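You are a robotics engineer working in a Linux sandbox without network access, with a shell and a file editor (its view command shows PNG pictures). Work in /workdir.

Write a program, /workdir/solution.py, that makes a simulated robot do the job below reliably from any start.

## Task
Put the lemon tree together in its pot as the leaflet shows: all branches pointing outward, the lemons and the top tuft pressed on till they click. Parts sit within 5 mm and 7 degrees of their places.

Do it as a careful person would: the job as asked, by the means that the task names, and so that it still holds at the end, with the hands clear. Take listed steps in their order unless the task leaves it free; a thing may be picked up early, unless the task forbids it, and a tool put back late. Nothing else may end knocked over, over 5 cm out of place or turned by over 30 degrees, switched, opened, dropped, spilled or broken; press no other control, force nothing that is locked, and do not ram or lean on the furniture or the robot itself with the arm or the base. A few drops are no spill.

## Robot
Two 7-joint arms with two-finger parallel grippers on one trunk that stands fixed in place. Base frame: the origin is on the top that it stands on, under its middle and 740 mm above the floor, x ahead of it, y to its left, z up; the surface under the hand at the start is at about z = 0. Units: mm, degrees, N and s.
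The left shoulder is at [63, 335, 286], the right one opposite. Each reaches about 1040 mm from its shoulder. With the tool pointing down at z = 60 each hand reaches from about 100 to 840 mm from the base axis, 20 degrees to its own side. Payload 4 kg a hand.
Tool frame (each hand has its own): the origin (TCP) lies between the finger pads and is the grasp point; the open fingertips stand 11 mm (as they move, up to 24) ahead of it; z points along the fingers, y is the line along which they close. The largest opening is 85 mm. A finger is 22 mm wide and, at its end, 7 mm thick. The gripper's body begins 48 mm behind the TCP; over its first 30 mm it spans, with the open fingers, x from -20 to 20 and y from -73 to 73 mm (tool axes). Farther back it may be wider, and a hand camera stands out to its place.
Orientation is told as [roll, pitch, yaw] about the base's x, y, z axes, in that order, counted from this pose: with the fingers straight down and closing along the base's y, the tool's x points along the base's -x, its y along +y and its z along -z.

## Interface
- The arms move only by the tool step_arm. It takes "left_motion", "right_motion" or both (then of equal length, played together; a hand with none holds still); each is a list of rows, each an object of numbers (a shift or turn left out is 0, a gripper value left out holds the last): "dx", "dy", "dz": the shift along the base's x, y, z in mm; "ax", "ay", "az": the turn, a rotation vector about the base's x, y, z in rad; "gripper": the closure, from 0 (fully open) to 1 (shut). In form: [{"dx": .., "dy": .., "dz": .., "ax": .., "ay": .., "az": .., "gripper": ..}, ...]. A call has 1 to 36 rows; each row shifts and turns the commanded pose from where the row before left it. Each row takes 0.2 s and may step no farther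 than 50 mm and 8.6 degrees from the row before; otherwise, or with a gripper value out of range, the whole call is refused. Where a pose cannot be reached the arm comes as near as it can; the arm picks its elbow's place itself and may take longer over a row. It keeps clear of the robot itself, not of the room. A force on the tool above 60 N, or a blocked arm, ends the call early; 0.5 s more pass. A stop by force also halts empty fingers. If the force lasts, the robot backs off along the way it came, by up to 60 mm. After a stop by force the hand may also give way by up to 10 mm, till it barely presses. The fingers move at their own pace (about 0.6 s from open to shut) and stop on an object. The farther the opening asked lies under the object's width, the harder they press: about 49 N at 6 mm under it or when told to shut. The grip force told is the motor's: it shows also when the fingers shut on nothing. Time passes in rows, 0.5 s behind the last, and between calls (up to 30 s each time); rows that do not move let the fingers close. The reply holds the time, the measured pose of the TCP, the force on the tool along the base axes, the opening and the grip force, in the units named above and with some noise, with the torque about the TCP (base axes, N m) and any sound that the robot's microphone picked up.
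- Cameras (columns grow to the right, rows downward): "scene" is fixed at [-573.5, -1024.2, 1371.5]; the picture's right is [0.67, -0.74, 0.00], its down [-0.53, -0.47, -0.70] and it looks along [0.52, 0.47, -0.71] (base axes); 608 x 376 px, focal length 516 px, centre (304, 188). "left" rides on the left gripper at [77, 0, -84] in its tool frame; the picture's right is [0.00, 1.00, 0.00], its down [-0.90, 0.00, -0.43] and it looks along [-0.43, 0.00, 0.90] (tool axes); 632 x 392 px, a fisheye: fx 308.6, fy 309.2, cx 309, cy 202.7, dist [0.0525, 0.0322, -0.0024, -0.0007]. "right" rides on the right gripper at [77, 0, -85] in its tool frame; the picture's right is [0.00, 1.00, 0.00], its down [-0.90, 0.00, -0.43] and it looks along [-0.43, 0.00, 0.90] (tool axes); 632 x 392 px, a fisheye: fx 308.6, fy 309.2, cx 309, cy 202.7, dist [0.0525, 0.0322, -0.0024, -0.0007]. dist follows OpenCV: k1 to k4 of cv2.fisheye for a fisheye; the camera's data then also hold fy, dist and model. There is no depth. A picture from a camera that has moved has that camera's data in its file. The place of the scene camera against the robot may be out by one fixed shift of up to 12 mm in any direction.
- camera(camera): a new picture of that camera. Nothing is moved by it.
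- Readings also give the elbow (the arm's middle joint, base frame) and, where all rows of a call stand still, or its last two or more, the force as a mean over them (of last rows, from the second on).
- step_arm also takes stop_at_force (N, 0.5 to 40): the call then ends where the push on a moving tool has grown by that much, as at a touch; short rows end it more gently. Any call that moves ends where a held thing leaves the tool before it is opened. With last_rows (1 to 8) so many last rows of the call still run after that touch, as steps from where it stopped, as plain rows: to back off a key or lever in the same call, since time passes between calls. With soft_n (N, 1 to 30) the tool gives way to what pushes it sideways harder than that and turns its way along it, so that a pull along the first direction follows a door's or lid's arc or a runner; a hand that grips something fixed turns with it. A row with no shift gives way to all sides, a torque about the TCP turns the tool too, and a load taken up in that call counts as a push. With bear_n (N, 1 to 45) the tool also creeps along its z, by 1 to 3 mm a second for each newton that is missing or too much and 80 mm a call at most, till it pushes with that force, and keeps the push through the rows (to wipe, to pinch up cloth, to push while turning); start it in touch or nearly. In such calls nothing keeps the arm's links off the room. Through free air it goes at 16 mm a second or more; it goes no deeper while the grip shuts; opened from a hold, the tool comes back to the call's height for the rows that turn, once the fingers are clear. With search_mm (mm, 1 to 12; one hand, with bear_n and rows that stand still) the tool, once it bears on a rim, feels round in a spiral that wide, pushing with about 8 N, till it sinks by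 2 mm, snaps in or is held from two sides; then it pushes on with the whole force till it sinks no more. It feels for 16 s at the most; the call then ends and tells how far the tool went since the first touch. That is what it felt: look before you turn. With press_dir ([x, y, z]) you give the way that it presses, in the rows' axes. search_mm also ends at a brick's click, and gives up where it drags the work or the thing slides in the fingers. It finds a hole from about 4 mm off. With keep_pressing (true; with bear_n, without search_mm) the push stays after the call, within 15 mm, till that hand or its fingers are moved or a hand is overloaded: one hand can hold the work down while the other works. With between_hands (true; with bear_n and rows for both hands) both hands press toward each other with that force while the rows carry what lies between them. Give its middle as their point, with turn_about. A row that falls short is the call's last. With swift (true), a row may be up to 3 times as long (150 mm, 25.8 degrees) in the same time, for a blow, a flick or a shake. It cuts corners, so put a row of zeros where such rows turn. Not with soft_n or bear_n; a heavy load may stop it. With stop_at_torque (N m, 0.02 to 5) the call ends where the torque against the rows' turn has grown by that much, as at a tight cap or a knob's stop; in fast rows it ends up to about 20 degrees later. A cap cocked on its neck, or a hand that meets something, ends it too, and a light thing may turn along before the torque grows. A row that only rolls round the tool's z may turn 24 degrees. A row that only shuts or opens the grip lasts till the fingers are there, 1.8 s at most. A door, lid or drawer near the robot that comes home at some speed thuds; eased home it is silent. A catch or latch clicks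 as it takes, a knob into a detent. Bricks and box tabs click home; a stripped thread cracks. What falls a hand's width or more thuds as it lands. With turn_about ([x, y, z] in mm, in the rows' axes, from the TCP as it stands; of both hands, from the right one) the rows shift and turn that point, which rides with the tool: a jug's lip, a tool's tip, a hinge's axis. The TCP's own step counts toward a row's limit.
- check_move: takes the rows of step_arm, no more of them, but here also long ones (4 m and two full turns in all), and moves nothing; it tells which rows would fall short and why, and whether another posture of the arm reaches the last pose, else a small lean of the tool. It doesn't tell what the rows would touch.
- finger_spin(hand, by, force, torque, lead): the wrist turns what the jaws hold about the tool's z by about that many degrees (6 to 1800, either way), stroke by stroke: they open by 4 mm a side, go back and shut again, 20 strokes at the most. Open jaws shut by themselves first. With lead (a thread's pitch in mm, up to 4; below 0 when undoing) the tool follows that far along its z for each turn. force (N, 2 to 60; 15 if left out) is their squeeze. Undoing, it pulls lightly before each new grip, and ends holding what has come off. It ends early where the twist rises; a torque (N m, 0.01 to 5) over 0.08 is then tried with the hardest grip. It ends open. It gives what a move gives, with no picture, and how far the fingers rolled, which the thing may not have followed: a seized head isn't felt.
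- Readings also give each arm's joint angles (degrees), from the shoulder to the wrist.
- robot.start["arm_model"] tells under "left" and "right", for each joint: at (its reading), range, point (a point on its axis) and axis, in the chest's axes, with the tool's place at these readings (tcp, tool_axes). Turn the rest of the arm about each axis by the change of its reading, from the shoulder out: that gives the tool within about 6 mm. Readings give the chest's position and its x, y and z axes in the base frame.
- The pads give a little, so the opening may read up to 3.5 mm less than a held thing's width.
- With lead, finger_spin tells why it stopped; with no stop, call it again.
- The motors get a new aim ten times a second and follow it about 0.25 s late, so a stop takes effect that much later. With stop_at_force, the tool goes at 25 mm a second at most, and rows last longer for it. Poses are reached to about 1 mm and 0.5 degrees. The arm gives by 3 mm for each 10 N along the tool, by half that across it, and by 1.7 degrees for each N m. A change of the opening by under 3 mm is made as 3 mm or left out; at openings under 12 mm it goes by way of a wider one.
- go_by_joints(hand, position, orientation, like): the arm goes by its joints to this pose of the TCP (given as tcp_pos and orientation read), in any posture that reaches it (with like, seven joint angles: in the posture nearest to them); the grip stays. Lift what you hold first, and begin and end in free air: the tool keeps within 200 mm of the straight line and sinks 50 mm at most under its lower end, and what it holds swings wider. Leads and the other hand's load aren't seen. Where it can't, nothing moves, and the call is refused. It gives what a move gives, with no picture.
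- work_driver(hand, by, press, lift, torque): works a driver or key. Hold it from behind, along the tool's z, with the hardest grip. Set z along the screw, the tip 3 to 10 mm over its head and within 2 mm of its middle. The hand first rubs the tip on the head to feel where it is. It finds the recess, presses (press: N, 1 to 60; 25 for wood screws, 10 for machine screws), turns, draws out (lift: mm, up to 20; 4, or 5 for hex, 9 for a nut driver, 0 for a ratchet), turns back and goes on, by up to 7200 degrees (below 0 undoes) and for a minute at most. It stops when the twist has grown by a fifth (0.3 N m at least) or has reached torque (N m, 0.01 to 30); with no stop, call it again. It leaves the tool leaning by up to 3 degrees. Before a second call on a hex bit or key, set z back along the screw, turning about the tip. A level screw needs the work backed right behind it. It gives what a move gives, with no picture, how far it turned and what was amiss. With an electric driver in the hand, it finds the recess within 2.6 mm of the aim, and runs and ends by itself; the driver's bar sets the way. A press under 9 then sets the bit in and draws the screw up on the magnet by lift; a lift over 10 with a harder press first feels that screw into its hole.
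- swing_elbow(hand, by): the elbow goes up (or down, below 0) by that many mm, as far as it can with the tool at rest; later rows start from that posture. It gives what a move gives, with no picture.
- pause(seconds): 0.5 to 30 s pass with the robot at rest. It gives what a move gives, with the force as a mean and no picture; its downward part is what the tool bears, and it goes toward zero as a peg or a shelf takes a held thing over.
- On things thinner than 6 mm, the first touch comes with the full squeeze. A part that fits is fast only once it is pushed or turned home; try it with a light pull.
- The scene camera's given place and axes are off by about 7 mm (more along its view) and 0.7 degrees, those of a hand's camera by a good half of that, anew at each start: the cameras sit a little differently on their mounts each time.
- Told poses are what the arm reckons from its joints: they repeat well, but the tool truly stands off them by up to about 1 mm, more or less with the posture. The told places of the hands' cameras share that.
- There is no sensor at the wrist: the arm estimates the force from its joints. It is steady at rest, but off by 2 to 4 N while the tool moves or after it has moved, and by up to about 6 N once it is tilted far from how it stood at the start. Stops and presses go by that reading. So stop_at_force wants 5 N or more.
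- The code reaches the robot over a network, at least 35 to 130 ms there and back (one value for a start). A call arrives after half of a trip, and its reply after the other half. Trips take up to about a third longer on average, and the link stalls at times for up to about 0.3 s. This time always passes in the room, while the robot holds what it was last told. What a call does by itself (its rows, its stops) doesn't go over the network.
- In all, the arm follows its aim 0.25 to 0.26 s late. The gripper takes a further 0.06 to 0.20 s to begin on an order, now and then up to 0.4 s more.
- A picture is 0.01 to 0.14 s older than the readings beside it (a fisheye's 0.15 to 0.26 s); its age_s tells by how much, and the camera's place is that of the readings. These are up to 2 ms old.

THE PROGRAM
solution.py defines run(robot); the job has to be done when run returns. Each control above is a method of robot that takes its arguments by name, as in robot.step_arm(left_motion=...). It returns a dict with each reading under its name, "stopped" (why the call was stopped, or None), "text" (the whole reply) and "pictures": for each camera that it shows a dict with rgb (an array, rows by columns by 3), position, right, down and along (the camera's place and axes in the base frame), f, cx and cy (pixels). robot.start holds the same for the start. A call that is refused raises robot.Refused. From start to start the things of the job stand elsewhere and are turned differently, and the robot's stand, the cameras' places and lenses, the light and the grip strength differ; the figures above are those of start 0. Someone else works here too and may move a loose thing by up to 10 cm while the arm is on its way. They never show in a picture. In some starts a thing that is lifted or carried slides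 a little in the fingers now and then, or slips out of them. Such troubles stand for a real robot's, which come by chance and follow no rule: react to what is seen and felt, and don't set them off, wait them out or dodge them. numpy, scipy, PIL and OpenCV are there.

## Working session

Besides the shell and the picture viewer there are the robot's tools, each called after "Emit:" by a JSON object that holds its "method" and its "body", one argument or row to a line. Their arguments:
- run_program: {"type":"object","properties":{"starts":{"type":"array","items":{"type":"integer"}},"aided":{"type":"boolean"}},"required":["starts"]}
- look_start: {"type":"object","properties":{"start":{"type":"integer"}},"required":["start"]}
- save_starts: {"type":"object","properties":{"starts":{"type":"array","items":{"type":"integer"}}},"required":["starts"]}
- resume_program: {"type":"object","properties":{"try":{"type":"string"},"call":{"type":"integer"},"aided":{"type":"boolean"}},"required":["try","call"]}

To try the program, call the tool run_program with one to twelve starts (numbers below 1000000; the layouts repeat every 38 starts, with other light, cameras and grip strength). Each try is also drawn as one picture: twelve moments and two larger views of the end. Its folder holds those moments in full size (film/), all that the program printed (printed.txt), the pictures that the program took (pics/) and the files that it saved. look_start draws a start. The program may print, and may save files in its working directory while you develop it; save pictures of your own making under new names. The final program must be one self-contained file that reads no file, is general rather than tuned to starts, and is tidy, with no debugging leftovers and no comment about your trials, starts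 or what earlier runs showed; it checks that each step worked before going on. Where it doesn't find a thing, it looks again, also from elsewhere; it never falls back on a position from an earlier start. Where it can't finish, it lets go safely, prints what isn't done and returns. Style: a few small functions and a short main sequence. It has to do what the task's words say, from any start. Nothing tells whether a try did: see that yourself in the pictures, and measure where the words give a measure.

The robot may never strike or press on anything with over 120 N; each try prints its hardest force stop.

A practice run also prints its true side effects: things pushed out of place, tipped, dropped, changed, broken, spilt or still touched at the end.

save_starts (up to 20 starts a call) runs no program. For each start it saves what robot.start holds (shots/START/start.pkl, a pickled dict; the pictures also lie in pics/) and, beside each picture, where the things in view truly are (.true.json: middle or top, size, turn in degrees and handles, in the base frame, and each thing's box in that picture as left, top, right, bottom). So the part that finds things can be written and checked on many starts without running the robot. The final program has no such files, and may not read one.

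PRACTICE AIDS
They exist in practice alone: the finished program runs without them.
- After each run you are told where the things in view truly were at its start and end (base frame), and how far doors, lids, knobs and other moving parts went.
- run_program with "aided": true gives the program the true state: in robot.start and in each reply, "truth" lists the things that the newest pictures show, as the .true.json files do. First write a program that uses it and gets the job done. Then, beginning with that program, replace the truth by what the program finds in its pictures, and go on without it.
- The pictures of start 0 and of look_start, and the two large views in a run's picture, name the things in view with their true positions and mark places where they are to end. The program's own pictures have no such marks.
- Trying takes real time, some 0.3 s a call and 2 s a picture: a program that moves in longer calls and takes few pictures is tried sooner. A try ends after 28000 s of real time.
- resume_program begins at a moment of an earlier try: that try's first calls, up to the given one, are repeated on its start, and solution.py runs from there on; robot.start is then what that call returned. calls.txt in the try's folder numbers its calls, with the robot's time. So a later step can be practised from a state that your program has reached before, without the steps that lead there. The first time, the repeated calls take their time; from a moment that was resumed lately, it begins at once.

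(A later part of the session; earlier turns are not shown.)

```bash
cd /workdir && cat src/s35_body.py src/s40_cell.py
```

```text
from s30_parts import *


# ---------------------------------------------------------------- the robot's body, as balls (x, y, z, radius)

CAMERA = frame_from([-0.431, 0, 0.902], [-0.902, 0, -0.431], [77, 0, -84.5])


def chain_of_balls(a, b, radius, count, offsets=((0, 0, 0),)):
    centres = (np.linspace(a, b, count)[:, None] + np.array(offsets)).reshape(-1, 3)
    return np.c_[centres, np.full(len(centres), radius)]


def knuckle_angle(width):
    return np.arccos((width / 2 - 4.9) / 57.15)


def finger_tip(width):
    """How far the fingertips stand ahead of the TCP at this opening."""
    return 57.15 * np.sin(knuckle_angle(width)) - 32


def finger_balls(width):
    tip, side, crank = finger_tip(width), width / 2, knuckle_angle(width) - np.radians(56)
    pivot = np.array([0, side + 7.8, tip - 45.3])
    elbow, lever = pivot + (0, 18, -5.5), (0, 30.6 + 31.8 * np.cos(crank), 31.8 * np.sin(crank) - 83.4)
    finger = np.concatenate([
        chain_of_balls((0, side + 3.5, tip - 3.2), (0, side + 3.5, tip - 34), 3.6, 7, np.outer([-7.7, -2.6, 2.6, 7.7], X)),
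        chain_of_balls((0, side + 7.5, tip - 11), (0, side + 7.5, tip - 38), 5.5, 5, np.outer([-4, 4], X)),
        chain_of_balls(pivot, elbow, 7.5, 3, np.outer([-7, 7], X)),
        chain_of_balls(elbow, lever, 8, 6, np.outer([-7, 7], X)),
        chain_of_balls(pivot, (0, 12.7, -77.4), 7, 7, np.outer([-13, 0, 13], X))])
    return np.r_[finger, finger * [1, -1, 1, 1]]


PALM = np.concatenate([
    chain_of_balls((0, -11, -64), (0, 11, -64), 16, 2), chain_of_balls((0, -42, -84), (0, 42, -84), 15, 5),
    np.c_[ring(26, 8) - 112 * Z, np.full(8, 14)], chain_of_balls((0, 0, -135), (0, 0, -195), 41, 3),
    chain_of_balls((-42, 0, -94), (-42, 0, -108), 21, 2), chain_of_balls((58, -28, -152), (58, 28, -152), 21, 3),
    chain_of_balls((45, 0, -118), (62, 0, -110), 9, 2), [[81, 0, -97, 21]]])
POLE = np.concatenate([chain_of_balls((-70, 0, 60), (0, 0, 50), 48, 3), chain_of_balls((15, 0, 110), (65, 0, 120), 35, 3),
                       chain_of_balls((0, 0, 140), (-184, 0, 741), 30, 18), chain_of_balls((-184, 0, 760), (-110, 0, 850), 60, 3)])


def hand_balls(width):
    return np.r_[finger_balls(width), PALM]


def carry(frame, balls):
    centres = apply(frame, balls[:, :3])
    return np.concatenate([centres, np.broadcast_to(balls[:, 3:], centres.shape[:-1] + (1,))], -1)


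def link_balls(arm, q):
    """Balls along the upper arm (6), the forearm (6) and the wrist (2)."""
    points, _, tool = arm.chain(q)
    shoulder, elbow, wrist = (points[..., i, None, :] for i in (1, 3, 5))
    centres = np.concatenate([shoulder + np.r_[0.2, np.linspace(0.42, 1, 5)][:, None] * (elbow - shoulder),
                              elbow + np.linspace(0.17, 1, 6)[:, None] * (wrist - elbow),
                              apply(tool, np.outer([-270, -230], Z))], -2)
    radii = np.broadcast_to(np.repeat([62.0, 54, 47], [6, 6, 2])[:, None], centres.shape[:-1] + (1,))
    return np.concatenate([centres, radii], -1), tool


def column_balls(arm):
    return chain_of_balls(arm.shoulder * [1, 1, 0.03], arm.shoulder, 53, 9)


def robot_balls(arms, states):
    """The whole robot, given each hand's joint angles and opening."""
    balls = [POLE]
    for hand, (q, width) in states.items():
        links, tool = link_balls(arms[hand], q)
        balls += [column_balls(arms[hand]), links, carry(tool, hand_balls(width))]
    return np.concatenate(balls)


def ball_gap(a, b):
    """The least gap between each set of balls in a and the balls b."""
    dist = (a[..., :3] ** 2).sum(-1)[..., None] - 2 * a[..., :3] @ np.swapaxes(b[..., :3], -1, -2)
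    dist = np.sqrt(np.maximum(dist + (b[..., :3] ** 2).sum(-1)[..., None, :], 0))
    return ((dist - b[..., None, :, 3]).min(-1) - a[..., 3]).min(-1)


class Space:
    """What a moving arm has to keep clear of: the table, the walls, things and the rest of the robot."""

    def __init__(self, points, balls, corner):
        fine = balls[:, 3] < 10
        self.tree, self.fingers = cKDTree(points, balanced_tree=False), cKDTree(balls[fine, :3])
        self.balls, self.coarse, self.corner = balls, balls[~fine], corner

    def gap(self, balls, limit=40):
        """The least gap around each set of balls, up to the limit."""
        if balls[..., 0].size > 20000:
            return np.concatenate([self.gap(half, limit) for half in np.array_split(balls, 2)])
        centres, radii = balls[..., :3], balls[..., 3]
        free = np.minimum(centres[..., 2], (self.corner - centres[..., :2]).min(-1))
        for group, bound in ((radii <= 16, 16), (radii > 16, 62)):
            for tree, room in ((self.tree, 0), (self.fingers, ROBOT_ROOM + 7)):
                near = tree.query(centres[group], distance_upper_bound=bound + limit + room)[0]
                free[group] = np.minimum(free[group], near - room)
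        return np.minimum((free - radii).min(-1), np.minimum(ball_gap(balls, self.coarse) - ROBOT_ROOM, limit))

    def link_gap(self, arm, q, limit=40):
        return self.gap(link_balls(arm, q)[0][..., 1:, :], limit)

    def arm_gap(self, arm, q, load, limit=40):
        """The least gap around an arm in these postures, with these balls riding on its tool."""
        links, tool = link_balls(arm, q)
        riding = carry(tool, load)
        around = self.gap(np.concatenate([links[..., 1:, :], riding], -2), limit)
        return np.minimum(around, ball_gap(riding, links[..., :6, :]))


ROBOT_ROOM = 12


# ---------------------------------------------------------------- choosing postures and ways

SWIVELS = np.arange(-75, 76, 15)


def posture_costs(arm, tools, q_now=None):
    """The postures that about reach these tool poses, and what each costs (inf if it is of no use)."""
    q = arm.postures(tools, SWIVELS)
    degrees = np.degrees(np.nan_to_num(q))
    room = np.minimum(arm.margin(q), np.minimum(abs(degrees[..., 5]), degrees[..., 3] - 10))
    cost = (np.tile(SWIVELS, 4) / 45) ** 2 + (np.maximum(0, 25 - room) / 8) ** 2 + 2.0 * (degrees[..., 1] < -25)
    cost += 1.5 * (degrees[..., 5] < 0)
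    if q_now is not None:
        cost += abs(degrees - np.degrees(q_now)).max(-1) / 50 + 1.5 * (degrees[..., 5] * q_now[5] < 0)
    return q, np.where(room > 8, cost, np.inf)


def clear_posture(arm, space, tools, q_now=None):
    """Postures along a short row of tool poses that keep the links clear, and their cost; or None."""
    q, cost = (v[0] for v in posture_costs(arm, tools[:1], q_now))
    order = np.argsort(cost)[:min(10, np.isfinite(cost).sum())]
    if not len(order):
        return None
    rows, good = [q[order]], np.ones(len(order), bool)
    for tool in tools:
        row, miss = arm.polish(rows[-1], tool, 4)
        good &= (miss < 0.5) & (arm.margin(row) > 5) & (abs(row[:, 5]) > 0.1) & (row[:, 3] > 0.25)
        good &= space.link_gap(arm, row, 20) > 12
        rows.append(row)
    return (np.array(rows[1:])[:, np.argmax(good)], cost[order][np.argmax(good)]) if good.any() else None


def sweep(a, b, step=0.035):
    return np.linspace(a, b, int(abs(b - a).max() / step) + 2)


def route(arm, space, load, start, end, rng, direct=True):
    """Postures from start to end with clear, straight ways between them; None if none is found."""
    ends = np.array([start, end])
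    end_gaps = space.arm_gap(arm, ends, load)

    def blocked(a, b):
        way = sweep(a, b)
        need = np.minimum(18, (end_gaps - 2 + 50 * abs(way[:, None] - ends).max(-1)).min(-1))
        return any((space.arm_gap(arm, way[k::4], load, 20) < need[k::4]).any() for k in (2, 0, 1, 3) if k < len(way))

    if direct and not blocked(start, end):
        return [start, end]
    share = np.clip(rng.uniform(-0.3, 1.3, (500, 1)), 0, 1)
    nodes = start + share * (end - start) + rng.normal(size=(500, 7)) * rng.uniform(0.08, 0.7, (500, 1))
    back, up = rng.uniform(0, 220, (2, 30, 1, 1))
    drawn_back = arm.polish(ends + np.zeros((30, 1, 1)), shift(up * Z) @ arm.chain(ends)[2] @ shift(-back * Z))[0]
    nodes = np.r_[drawn_back.reshape(-1, 7), nodes]
    nodes = nodes[arm.margin(nodes) > 10]
    nodes = np.r_[ends, nodes[space.arm_gap(arm, nodes, load) > 30][:180]]
    cost = abs(nodes[:, None] - nodes).max(-1) + 0.3 * np.linalg.norm(nodes[:, None] - nodes, axis=-1) + 0.3
    cost[0, 1] = cost[1, 0] = np.inf
    passed = {}
    for _ in range(400):
        before = csgraph.dijkstra(cost, indices=1, return_predecessors=True)[1]
        path = [0]
        while path[-1] > 1 or len(path) == 1:
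            path.append(before[path[-1]])
        if path[-1] < 0:
            break
        for a, b in zip(path, path[1:]):
            if (a, b) not in passed:
                passed[a, b] = not blocked(nodes[a], nodes[b])
            if not passed[a, b]:
                cost[a, b] = cost[b, a] = np.inf
                break
        else:
            return list(nodes[path])
    return None


def legs(arm, a, b):
    """The way from a to b, cut into pieces on which the tool keeps near its straight line."""
    places = arm.chain(np.linspace(a, b, 15))[2][:, :3, 3]
    bow = np.linalg.norm(places - np.linspace(places[0], places[-1], 15), axis=1).max()
    if bow < 130 and places[:, 2].min() > places[[0, -1], 2].min() - 25:
        return [b]
    return legs(arm, a, (a + b) / 2) + legs(arm, (a + b) / 2, b)
from s35_body import *


# ---------------------------------------------------------------- the robot and what it knows

class Thing:
    """A part or fixture. Its frame is in the base frame or, while it is held, in that hand's tool frame."""

    def __init__(self, kind, frame, pinned=False):
        self.kind, self.frame, self.shape = kind, frame, SHAPES[kind]
        self.hand, self.pinned, self.seated, self.lost = None, pinned, False, False

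    def placed(self, tools):
        return tools[self.hand] @ self.frame if self.hand else self.frame

    def middle(self):
        return apply(self.frame, self.shape.points.mean(0))


def other(hand):
    return HANDS[hand == "left"]


class Cell:
    """The robot's readings, the things around it, and its moves."""

    def __init__(self, robot):
        self.robot, self.reading, self.rng = robot, robot.start, np.random.default_rng(1)
        self.arms = {hand: Arm(robot.start["arm_model"][hand], robot.start["chest position"]) for hand in HANDS}
        self.mounts, self.whites, self.ahead = {hand: np.eye(4) for hand in HANDS}, {}, {hand: [] for hand in HANDS}
        self.things = [Thing("unseen", np.eye(4))]
        self.corner = np.array([795, 690.0])

    def call(self, control, **arguments):
        try:
            self.reading = getattr(self.robot, control)(**arguments)
        except self.robot.Refused as refusal:
            raise NoWay(f"{control} was refused: {refusal}") from None
        for hand in HANDS:
            if self.held(hand) and self.width(hand) < 3:
                part = self.let_go(hand)
                part.lost = True
                raise Setback(f"the {part.kind} slipped out")
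        return self.reading["stopped"]

    def let_go(self, hand):
        part = self.held(hand)
        part.frame, part.hand = part.placed(self.tools()), None
        return part

    def tool(self, hand):
        rot = Rotation.from_euler("xyz", self.reading[hand + "_orientation"], degrees=True).as_matrix()
        return pose(rot @ DOWN, self.reading[hand + "_tcp_pos"])

    def tools(self):
        return {hand: self.tool(hand) for hand in HANDS}

    def joints(self, hand):
        return np.radians(self.reading[hand + "_joint angles"])

    def width(self, hand):
        return float(np.clip(self.reading[hand + "_grip_width"], 0, 85))

    def all(self, kind):
        return [thing for thing in self.things if thing.kind == kind]

    def held(self, hand):
        return next((thing for thing in self.things if thing.hand == hand), None)

    def load(self, hand):
        """The balls that ride on a tool: its hand and what that holds."""
        thing = self.held(hand)
        return np.concatenate([hand_balls(self.width(hand))] + ([carry(thing.frame, thing.shape.balls)] if thing else []))

    def body(self, hand, q=None):
        links, tool = link_balls(self.arms[hand], self.joints(hand) if q is None else q)
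        return np.r_[links, carry(tool, self.load(hand))]

    def space(self, hand, without=(), alone=False, later=()):
        """What this hand's arm has to keep clear of: with the other arm as it is and will later be, or alone."""
        points = [apply(thing.frame, thing.shape.points) for thing in self.things if not thing.hand and thing not in without]
        balls = [POLE] + [column_balls(arm) for arm in self.arms.values()]
        balls += [] if alone else [self.body(other(hand), q) for q in (None, *later)]
        return Space(np.concatenate(points), np.concatenate(balls), self.corner)

    def snap(self, hand):
        self.call("pause", seconds=0.5)
        picture = self.robot.camera(camera=hand)["pictures"][hand]
        return Shot(picture, hand, self.tools(), robot_balls(self.arms, {h: (self.joints(h), self.width(h)) for h in HANDS}), self.mounts)

    def rows(self, hand, rows, **options):
        return self.call("step_arm", **{hand + "_motion": rows}, **options)

    def glide(self, hand, target, pace=30.0, **options):
        """Moves the tool straight to the target, at this many mm a row; tells why it stopped, if it did."""
        step, twist = gap(self.tool(hand), target)
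        count = int(np.clip(np.ceil(max(np.linalg.norm(step) / pace, np.degrees(np.linalg.norm(twist)) / 6)), 1, 36))
        row = dict(zip(("dx", "dy", "dz", "ax", "ay", "az"), (np.r_[step, twist] / count).tolist()))
        return self.rows(hand, [row] * count, **options)

    def grip(self, hand, width):
        self.rows(hand, [{"gripper": float(np.clip(1 - width / 85, 0, 1))}])

    def travel(self, hand, postures):
        """Takes the arm to the first of these postures on a clear way; the other arm makes room for all of them."""
        if min(ball_gap(self.body(hand, q), self.body(other(hand))) for q in postures) > ROBOT_ROOM + 5:
            with contextlib.suppress(NoWay):
                return self.follow(hand, postures[0])
        if self.held(other(hand)):
            raise NoWay(f"no clear way for the {hand} arm")
        self.park(other(hand), postures)
        self.follow(hand, postures[0])

    def follow(self, hand, goal):
        arm = self.arms[hand]
        for attempt in range(4):
            way = route(arm, self.space(hand), self.load(hand), self.joints(hand), goal, self.rng, attempt == 0)
            if way is None:
                break
            with contextlib.suppress(NoWay):
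                for a, b in zip(way, way[1:]):
                    for q in legs(arm, a, b):
                        self.swing(hand, q)
                return
        raise NoWay(f"no clear way for the {hand} arm")

    def swing(self, hand, q, splits=2):
        """One move by the joints, made in halves if the arm refuses it."""
        tool = self.arms[hand].chain(q)[2]
        angles = Rotation.from_matrix(tool[:3, :3] @ DOWN).as_euler("xyz", degrees=True)
        try:
            stop = self.call("go_by_joints", hand=hand, position=tool[:3, 3].tolist(), orientation=angles.tolist(),
                             like=np.degrees(q).tolist())
        except NoWay:
            if not splits:
                raise
            self.swing(hand, (self.joints(hand) + q) / 2, splits - 1)
            return self.swing(hand, q, splits - 1)
        if stop or apart(self.tool(hand), tool)[0] > 10:
            raise Setback(f"the {hand} arm did not arrive: {stop}")
        if abs(self.joints(hand) - q).max() > 0.5:
            raise NoWay(f"the {hand} arm took another posture")

    def park(self, hand, later=()):
        """Draws the arm back, high over its own side of the table and clear of the other's later postures."""
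        arm, side = self.arms[hand], 1 if hand == "left" else -1
        space, load = self.space(hand, later=later), self.load(hand)
        for x, y in ((280, 420), (60, 600), (-220, 420), (380, 200)):
            tools = shift([x, side * y, 440]) @ turn(Z, np.arange(0, 360, 30)) @ pose(DOWN)
            q, cost = posture_costs(arm, tools, self.joints(hand))
            q = q.reshape(-1, 7)[np.argsort(cost, None)[:min(40, np.isfinite(cost).sum())]]
            for posture in q[space.arm_gap(arm, q, load) > 30][:1] if len(q) else ():
                with contextlib.suppress(NoWay):
                    return self.follow(hand, posture)
        raise NoWay(f"no room to park the {hand} arm")
```

```bash
cd /workdir && cat src/s45_colour.py src/s55_find.py src/s60_look.py
```

```text
from s40_cell import *


# ---------------------------------------------------------------- colours

# Log odds, as quadratic forms in a pixel's hue and brightness beside the table's.
COLOUR_MODEL = [[0.3, 7.2, -1.3, -3.5, 3.2, -3.4, 1.1, 1.0, -3.0, -2.3],      # bark
                [1.1, -5.3, -0.5, -2.3, 2.4, -1.1, 0.8, 2.4, 0.5, -0.2],      # leaf
                [-0.9, -2.3, 1.5, 4.0, 1.1, -0.2, -1.0, 2.3, 0.6, -0.2],      # peel
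                [0.0, 4.2, 4.6, 2.5, -9.9, 8.4, 4.1, -0.6, -0.8, 0.7],        # rack wood
                [-4.4, -2.3, 7.2, -2.6, -6.6, -5.8, -2.3, -0.2, -2.4, -3.1],  # moss
                [6.4, -2.4, -2.6, 1.6, -5.2, 1.1, -0.4, 2.6, 1.4, 2.9],       # white, grey and black
                [-1.7, 7.8, -4.8, 0.1, 9.3, -2.1, -4.5, -6.6, 3.3, 0.8],      # red floor boards
                [-0.8, -7.0, -4.1, 0.3, 5.7, 3.1, 2.2, -1.0, 0.3, 1.3]]       # teal paint


def table_white(shots):
    """The colour of the grey table in these pictures."""
    pixels = []
    for shot in shots:
        ground = shot.ground(CELL)
        middle = (abs(ground[..., :2] - (280, 20)) < (280, 400)).all(-1) & (shot.robot_depth > 5e3)
        pixels.append(shot.rgb[::CELL, ::CELL][middle])
    pixels = np.concatenate(pixels).astype(float)
    tint = np.ptp(np.log(pixels + 4), axis=1)
    pixels = pixels[tint < np.median(tint) + 0.03]
    return np.median(pixels[pixels.sum(1) > np.median(pixels.sum(1))], 0)


def paint(shot, white):
    """Gives a picture a map for each colour, of how likely each pixel shows it, and a map of darkness."""
    red, green, blue = np.log(cv2.GaussianBlur(np.float32(shot.rgb), (0, 0), 0.7) / np.float32(white) + 0.04).transpose(2, 0, 1)
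    light = (red + green + blue) / 3
    terms = itertools.combinations_with_replacement([light * 0 + 1, 4 * (red - green), 4 * np.minimum(green - blue, 1.5), light], 2)
    odds = np.tensordot(np.float32(COLOUR_MODEL), np.array([a * b for a, b in terms]), 1)
    odds = np.exp(odds - odds.max(0))
    maps = np.r_[odds[:DARK] / odds.sum(0), -1.2 * light[None]]
    shot.maps = np.clip((maps + 0.6) * SHADES, 0, 255).astype(np.uint8)
    shot.cell_maps = np.array([cv2.blur(layer, (CELL, CELL))[::CELL, ::CELL] for layer in maps])
from s45_colour import *


# ---------------------------------------------------------------- finding things

GRID = 5
KIT = {"thick trunk": 1, "branch": 4, "lemon": 4, "thin trunk": 1, "tuft": 1, "sprig": 4}


def views_of(shots, depths, points, layers):
    """Sums over the pictures of the layers' values at these points, and how many pictures show each."""
    sums = counts = 0
    for shot, depth in zip(shots, depths):
        pixels, dist = shot.project(points, shot.camera.astype(np.float32))
        seen = visible(shot, pixels, dist, depth, 0)
        sums, counts = sums + layers(shot)[(..., *cells_of(shot, pixels))] * seen, counts + seen
    return sums, counts


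def find_leaflet(shots):
    """The leaflet, by its nine drawings; it always leans on the far wall."""
    middles = np.arange(-100.0, 700, 4)
    y, rise, aside, above = np.meshgrid((-135, 0, 135), (52, 140, 228), (0, -42, 42), (-10, 0, 10), indexing="ij")
    points = np.stack([578 + (rise + above) / 2, y + aside, (rise + above) * 0.866], -1) + middles.reshape(-1, 1, 1, 1, 1, 1) * Y
    sums, counts = views_of(shots, [shot.robot_depth for shot in shots], points, lambda shot: shot.cell_maps[DARK])
    dark = sums.sum(-1) / np.maximum(counts.sum(-1), 1)
    paper = dark[..., 1:].max(-1)
    contrast = (np.clip(dark[..., 0] - paper, -0.1, 0.3) - np.clip(paper - 0.1, 0, 0.2)) * counts.any(-1).all(-1)
    return Thing("leaflet", shift(middles[np.argmax(ndimage.uniform_filter1d(contrast.sum((1, 2)), 5))] * Y))


def table_of(things):
    """The lowest and the highest corner of the room over the table in which things may lie."""
    middle = next(thing for thing in things if thing.kind == "leaflet").frame[1, 3]
    return np.array([-70, middle - 935, 0]), np.array([775, middle + 345, 135])


def open_view(shot, things):
    """How far each cell of a picture sees: to 0 where it shows a known part or looks past the table."""
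    low, high = table_of(things)
    ground = shot.ground(CELL)[..., :2]
    parts = [thing for thing in things if thing.kind in KIT]
    taken = depth_map(shot, parts) < shot.robot_depth
    taken |= (ground[..., 0] < low[0]) | (ground[..., 1] < low[1]) | (ground[..., 1] > high[1])
    return np.where(taken, 0, depth_map(shot, [thing for thing in things if thing.kind not in KIT]))


class Evidence:
    """For the cells of a box, how far the pictures agree that each holds each colour."""

    def __init__(self, shots, depths, low, high):
        self.low = np.asarray(low, float)
        axes = [np.arange(a, b + 1, GRID, dtype=np.float32) for a, b in zip(low, high)]
        self.grid = np.zeros((DARK, *map(len, axes)), np.float32)
        for k, z in enumerate(axes[2]):
            cells = np.stack(np.broadcast_arrays(axes[0][:, None], axes[1], z), -1)
            sums, counts = views_of(shots, depths, cells, lambda shot: shot.cell_maps[:DARK])
            self.grid[..., k] = sums / (counts + 0.8)

    def peaks(self, colour, count):
        grid = ndimage.gaussian_filter(self.grid[colour], 0.7)
        cells = np.argwhere((grid > 0.25) & (grid >= 0.93 * ndimage.maximum_filter(grid, 3)))
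        places = self.low + GRID * cells[np.argsort(-grid[tuple(cells.T)])]
        return places[np.sort(thin_out(places, 9))[:count]]

    def score(self, shape, frames):
        points, colours, weights = shape.probes
        places = apply(frames.astype(np.float32), points)
        cells = np.clip(((places - self.low) / GRID + 0.5).astype(int), 0, np.array(self.grid.shape[1:]) - 1)
        sunk = np.maximum(0, -places[..., weights > 0, 2].min(-1))
        return self.grid[colours, cells[..., 0], cells[..., 1], cells[..., 2]] @ weights - 0.03 * sunk


def level(shots, things, z):
    low, high = table_of(things)
    return Evidence(shots, [open_view(shot, things) for shot in shots], (*low[:2], z), (*high[:2], z))


def find_racks(shots, things):
    """The two wooden racks, as the largest patches of wood at their height."""
    evidence, racks = level(shots, things, 30), []
    wood = (evidence.grid[[WOOD, PEEL], ..., 0].sum(0) > 0.45).astype(np.uint8)
    wood = cv2.morphologyEx(cv2.morphologyEx(wood, cv2.MORPH_OPEN, np.ones((5, 5))), cv2.MORPH_CLOSE, np.ones((7, 7)))
    patches = ndimage.label(wood)[0]
    for patch in np.argsort(-np.bincount(patches.ravel())[1:])[:2] + 1:
        centre, size, angle = cv2.minAreaRect(np.argwhere(patches == patch).astype(np.float32))
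        racks.append(Thing("rack", shift(np.r_[evidence.low[:2] + GRID * np.array(centre), 0]) @ turn(Z, angle + 90 * (size[0] < size[1]))))
    fit(shots, dict.fromkeys(racks, play((10, 10, 0), (0, 0, 5))), things + racks, 10, mount=play((4, 4, 7), 0.4))
    return racks


def find_pot(shots, things):
    """The pot, as the largest patch of green at the height of its moss; its turn is that of the square socket."""
    evidence = level(shots, things, 74)
    moss = ndimage.gaussian_filter(evidence.grid[MOSS, ..., 0], 7)
    place = np.r_[evidence.low[:2] + GRID * np.array(np.unravel_index(np.argmax(moss), moss.shape)), 0]
    return best_turn(shots, Thing("pot", shift(place)), things, range(0, 90, 18), play((8, 8, 0), (0, 0, 15)), 12)


def best_turn(shots, thing, things, turns, slack, reach):
    """Fits a thing from several turns about its own axis, and leaves it at the one that agrees best."""
    tried = []
    for frame in thing.frame @ turn(Z, np.array(turns)):
        thing.frame = frame
        fit(shots, {thing: slack}, things, reach)
        tried.append((agreement(shots, thing, things)[0], thing.frame))
    thing.frame = max(tried, key=lambda entry: entry[0])[1]
    return thing


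def climb(evidence, shape, frames, pivot, scale, rng):
    """Shakes these poses, ever more gently, into better agreement with the evidence."""
    for size in 0.8 ** np.arange(9):
        changes = rng.normal(size=(len(frames), 24, 6)) * scale * size
        changes[:, 0] = 0
        middles = apply(frames, pivot)[:, None]
        tries = pose(spin(changes[..., 3:]), middles + changes[..., :3]) @ shift(-middles) @ frames[:, None]
        frames = tries[np.arange(len(frames)), np.argmax(evidence.score(shape, tries), 1)]
    return frames


def distinct(kind, frames, pivot, mm, turned):
    """These poses without the ones that are close to an earlier one."""
    axes = [0, 2] if kind in ("branch", "sprig") else [] if kind == "lemon" else [2]
    keys = np.c_[apply(frames, pivot) / mm, frames[:, :3, axes].reshape(len(frames), -1) / turned]
    keep = np.ones(len(frames), bool)
    for i, key in enumerate(keys):
        if keep[i]:
            keep[i + 1:] &= abs(keys[i + 1:] - key).max(1) > 1
    return frames[keep]


def guesses(evidence, kind, pinned, rng):
    """Poses at which the evidence speaks for a part: standing on a rack's pin, or lying anyhow."""
    shape = SHAPES[kind]
    core = np.concatenate(shape.cores[min(shape.cores)])
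    pivot = core[np.argmin(np.linalg.norm(core - core.mean(0), axis=1))]
    frames = [np.zeros((0, 4, 4))]
    for peak in evidence.peaks(min(shape.cores), 400):
        tries = (shift([*peak[:2], 30]) @ turn(Z, np.arange(0, 120, 15)) if pinned
                 else pose(Rotation.random(1000, rng).as_matrix(), peak) @ shift(-pivot))
        scores = evidence.score(shape, tries)
        best = np.argsort(-scores)[:1 if pinned else 4]
        frames.append(tries[best[scores[best] > 0.12]])
    frames = np.concatenate(frames)
    if len(frames):
        frames = distinct(kind, frames[np.argsort(-evidence.score(shape, frames))], pivot, 12, 0.45)[:400]
        frames = climb(evidence, shape, frames, pivot, play((4, 4, 0), (0, 0, 9)) if pinned else play(4, 12), rng)
        scores = evidence.score(shape, frames)
        frames = distinct(kind, frames[np.argsort(-scores)], pivot, 14, 0.5)[:(scores > 0.2).sum()]
    return frames[:120]


def loose_play(thing):
    return play((5, 5, 0.2), (0.1, 0.1, 15)) if thing.pinned else play(5, 12)


class Offer:
    """A guess at a part, with the cells that it covers in each picture and how well they have its colours."""

    def __init__(self, part, shots, depths, fitted=False):
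        self.part, self.fitted, self.prints = part, fitted, {}
        points = apply(part.frame, part.shape.points[::1 if fitted else 2])
        colours = part.shape.colours[::1 if fitted else 2]
        for shot, depth in zip(shots, depths):
            if shot.inside(shot.project(points[::40])[0]).any():
                pixels, dist = shot.project(points)
                seen = visible(shot, pixels, dist, depth, 3) & (colours < DARK)
                cells = np.ravel_multi_index(cells_of(shot, pixels[seen]), depth.shape)
                likely = shot.cell_maps.reshape(-1, depth.size)[colours[seen], cells]
                order = np.argsort(-likely)
                cells, first = np.unique(cells[order], return_index=True)
                self.prints[shot] = cells, likely[order][first]

    def gain(self, free):
        return sum((likely - 0.4) @ free[shot][cells] for shot, (cells, likely) in self.prints.items())

    def area(self):
        return 1 + sum(len(cells) for cells, _ in self.prints.values())

    def promise(self, free):
        return self.gain(free) * (1.1 if self.part.pinned else 1) + (0 if self.fitted else 0.12 * self.area())


def find_parts(shots, things, kinds, rng, box=None):
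    """Those of the wanted parts that the pictures show besides the known things; the best explanations come first."""
    depths = [open_view(shot, things) for shot in shots]
    evidence = Evidence(shots, depths, *(box or table_of(things)))
    offers = [Offer(Thing(kind, frame, pinned), shots, depths) for kind in dict.fromkeys(kinds)
              for pinned in {False, kind in ("lemon", "tuft")} for frame in guesses(evidence, kind, pinned, rng)]
    free, found, kinds = {shot: np.ones(depths[0].size, bool) for shot in shots}, [], list(kinds)
    while offers:
        offer = max(offers, key=lambda entry: entry.promise(free))
        offers.remove(offer)
        if not offer.fitted:
            fit(list(offer.prints), {offer.part: loose_play(offer.part)}, things + found)
            offers.append(Offer(offer.part, shots, depths, True))
        elif offer.gain(free) > 0.1 * offer.area():
            found.append(offer.part)
            kinds.remove(offer.part.kind)
            for shot, (cells, _) in offer.prints.items():
                free[shot][cells] = False
        offers = [entry for entry in offers if entry.part.kind in kinds and entry.gain(free) > -0.03 * entry.area()]
    return found
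from s55_find import *


# ---------------------------------------------------------------- going to look

def share_in_sight(space, eye, points):
    """The share of these points that nothing hides from the eye."""
    rays = unit(eye - points)[:, None]
    marks = points[:, None] + np.arange(9, np.linalg.norm(eye - points[0]), 3.0)[:, None] * rays
    hidden = (space.tree.query(marks, distance_upper_bound=2.2)[0] < 2.2).any(1)
    return 1 - (hidden | (ball_gap(np.concatenate([marks, 0 * marks[..., :1]], -1), space.balls) < 0)).mean()


def share_in_frame(cameras, points):
    """For each camera pose, the share of the points that lie in the picture above the fingers."""
    local = apply(inv(cameras), points)
    across, down = np.degrees(np.arctan2(local[..., :2], local[..., 2:])).transpose(2, 0, 1)
    return ((abs(across) < 47) & (down > -30) & (down < np.where(abs(across) < 15, 25, 7))).mean(-1)


def viewpoint(cell, hand, points, distance, dislike, alone=False):
    """A posture from which the hand's camera sees the points, and its cost. dislike rates the camera's bearings."""
    arm, target, count = cell.arms[hand], np.mean(points, 0), 4000
    bearings = unit(cell.rng.normal(size=(count, 3)))
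    bearings[:, 2] = abs(bearings[:, 2])
    stretch = cell.rng.uniform(0, 1, count) ** 2
    places = target + (distance * (1 + 0.7 * stretch))[:, None] * bearings
    cameras = frame_from(-bearings, cell.rng.normal(size=(count, 3)), places) @ turn(X, -6)
    cost = dislike(bearings) + 2.5 * stretch + 6 * (1 - share_in_frame(cameras, points))
    tools = cameras @ inv(CAMERA)
    space, scene = cell.space(hand, alone=alone, later=cell.ahead[other(hand)]), cell.space(hand, alone=alone)
    load, best = cell.load(hand), (None, np.inf)
    for batch in np.array_split(np.argsort(cost), 25)[:20]:
        if cost[batch[0]] + 1 >= best[1]:
            break
        total = cost[batch] + posture_costs(arm, tools[batch], cell.joints(hand))[1].min(1)
        batch, total = batch[total < best[1]], total[total < best[1]]
        clear = space.gap(carry(tools[batch], load), 20) > 18
        for bound, i in sorted(zip(total[clear], batch[clear])):
            if bound >= best[1]:
                break
            hidden = 8 * (1 - share_in_sight(scene, places[i], points))
            found = bound + hidden < best[1] and clear_posture(arm, space, tools[i, None], cell.joints(hand))
            if found and cost[i] + hidden + found[1] < best[1]:
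                best = found[0][0], cost[i] + hidden + found[1]
    return best


def look(cell, hands, points, distance, dislike):
    """Takes a picture of the points with whichever of these hands gets the better view."""
    for far in distance * np.array([1, 1.25, 1.6]):
        choices = [(*viewpoint(cell, hand, points, far, dislike, not cell.held(other(hand))), hand) for hand in hands]
        q, _, hand = min(choices, key=lambda choice: choice[1])
        if q is not None:
            with contextlib.suppress(NoWay):
                cell.travel(hand, [q])
                return take(cell, hand)
    raise NoWay("no place to look from")


def take(cell, hand):
    shot = cell.snap(hand)
    paint(shot, cell.whites[hand])
    return shot


def near_to(bearing, degrees):
    """A dislike that grows as bearings leave this one."""
    return lambda bearings: (np.degrees(np.arccos(np.clip(bearings @ unit(bearing), -1, 1))) / degrees) ** 2


def across_from(shots, target, rise=50):
    """A dislike of bearings near those of earlier pictures, and of those far from this many degrees of rise."""
    earlier = unit([shot.camera[:3, 3] - target for shot in shots]).reshape(-1, 3)
    return lambda bearings: (4 * ((bearings @ earlier.T) ** 4).max(1, initial=0)
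                             + ((np.degrees(np.arcsin(bearings[:, 2])) - rise) / 18) ** 2)


def look_around(cell, points, distance, count, shots=(), hands=HANDS):
    """So many more pictures of the points, each from another side."""
    shots = list(shots)
    for _ in range(count):
        shots.append(look(cell, hands, points, distance, across_from(shots, points.mean(0))))
    return shots


def survey(cell):
    """Pictures of the whole table from above; the leaflet is found first, as it tells where the table stands."""
    cell.whites = {hand: table_white([cell.snap(hand)]) for hand in HANDS}
    shots = [look(cell, ["left"], np.array([[650, y - 170, 170.0], [650, y + 170, 170]]), 340, near_to((-1, -lean, 1), 10))
             for y, lean in ((230, 0), (430, 0.3))]
    leaflet = find_leaflet(shots)
    cell.corner[1] = leaflet.frame[1, 3] + 620
    for row, aside in enumerate((200, -40, -280, -520, -750)):
        y = leaflet.frame[1, 3] + aside
        for x, lean in ((560, -0.3), (350, 0), (130, 0.3))[::-1 if row % 2 else 1]:
            target = np.array([[x + 150 * lean, y * 0.93, 150.0]])
            shots.append(look(cell, ["left" if y > 0 else "right"], target, 250, near_to((lean, -y / 2500, 1), 10)))
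    cell.whites = {hand: table_white([shot for shot in shots if shot.hand == hand]) for hand in HANDS}
    for shot in shots:
        paint(shot, cell.whites[shot.hand])
    return shots, leaflet


def calibrate(cell, shots):
    """Finds how the cameras really sit on the hands, from the things that stand at known heights."""
    fixed = [thing for thing in cell.things if thing.kind in ("pot", "rack") or thing.pinned]
    for reach in (6, 3):
        fit(shots, dict.fromkeys(fixed, play((4, 4, 0), (0, 0, 4))), cell.things, reach, mount=play((3, 3, 5), 0.3))


def unseen_kinds(cell):
    return [kind for kind, count in KIT.items() for _ in range(count - len(cell.all(kind)))]


def get_to_know(cell):
    """Finds the fixtures and the parts, and calibrates the cameras."""
    shots, leaflet = survey(cell)
    things = [leaflet] + find_racks(shots, [leaflet])
    things.append(find_pot(shots, things))
    things += find_parts(shots, things, ["lemon"] * 4, cell.rng)
    cell.things += things
    socket = apply(things[3].frame @ POT_SOCKET, [[0, 0, 70.0]])
    for hand in HANDS:
        shots += look_around(cell, socket, 150, 3, hands=[hand])
    cell.things = things
    calibrate(cell, shots)
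    for _ in range(2):
        if unseen_kinds(cell):
            cell.things += find_parts(shots, cell.things, unseen_kinds(cell), cell.rng)
    return shots
```

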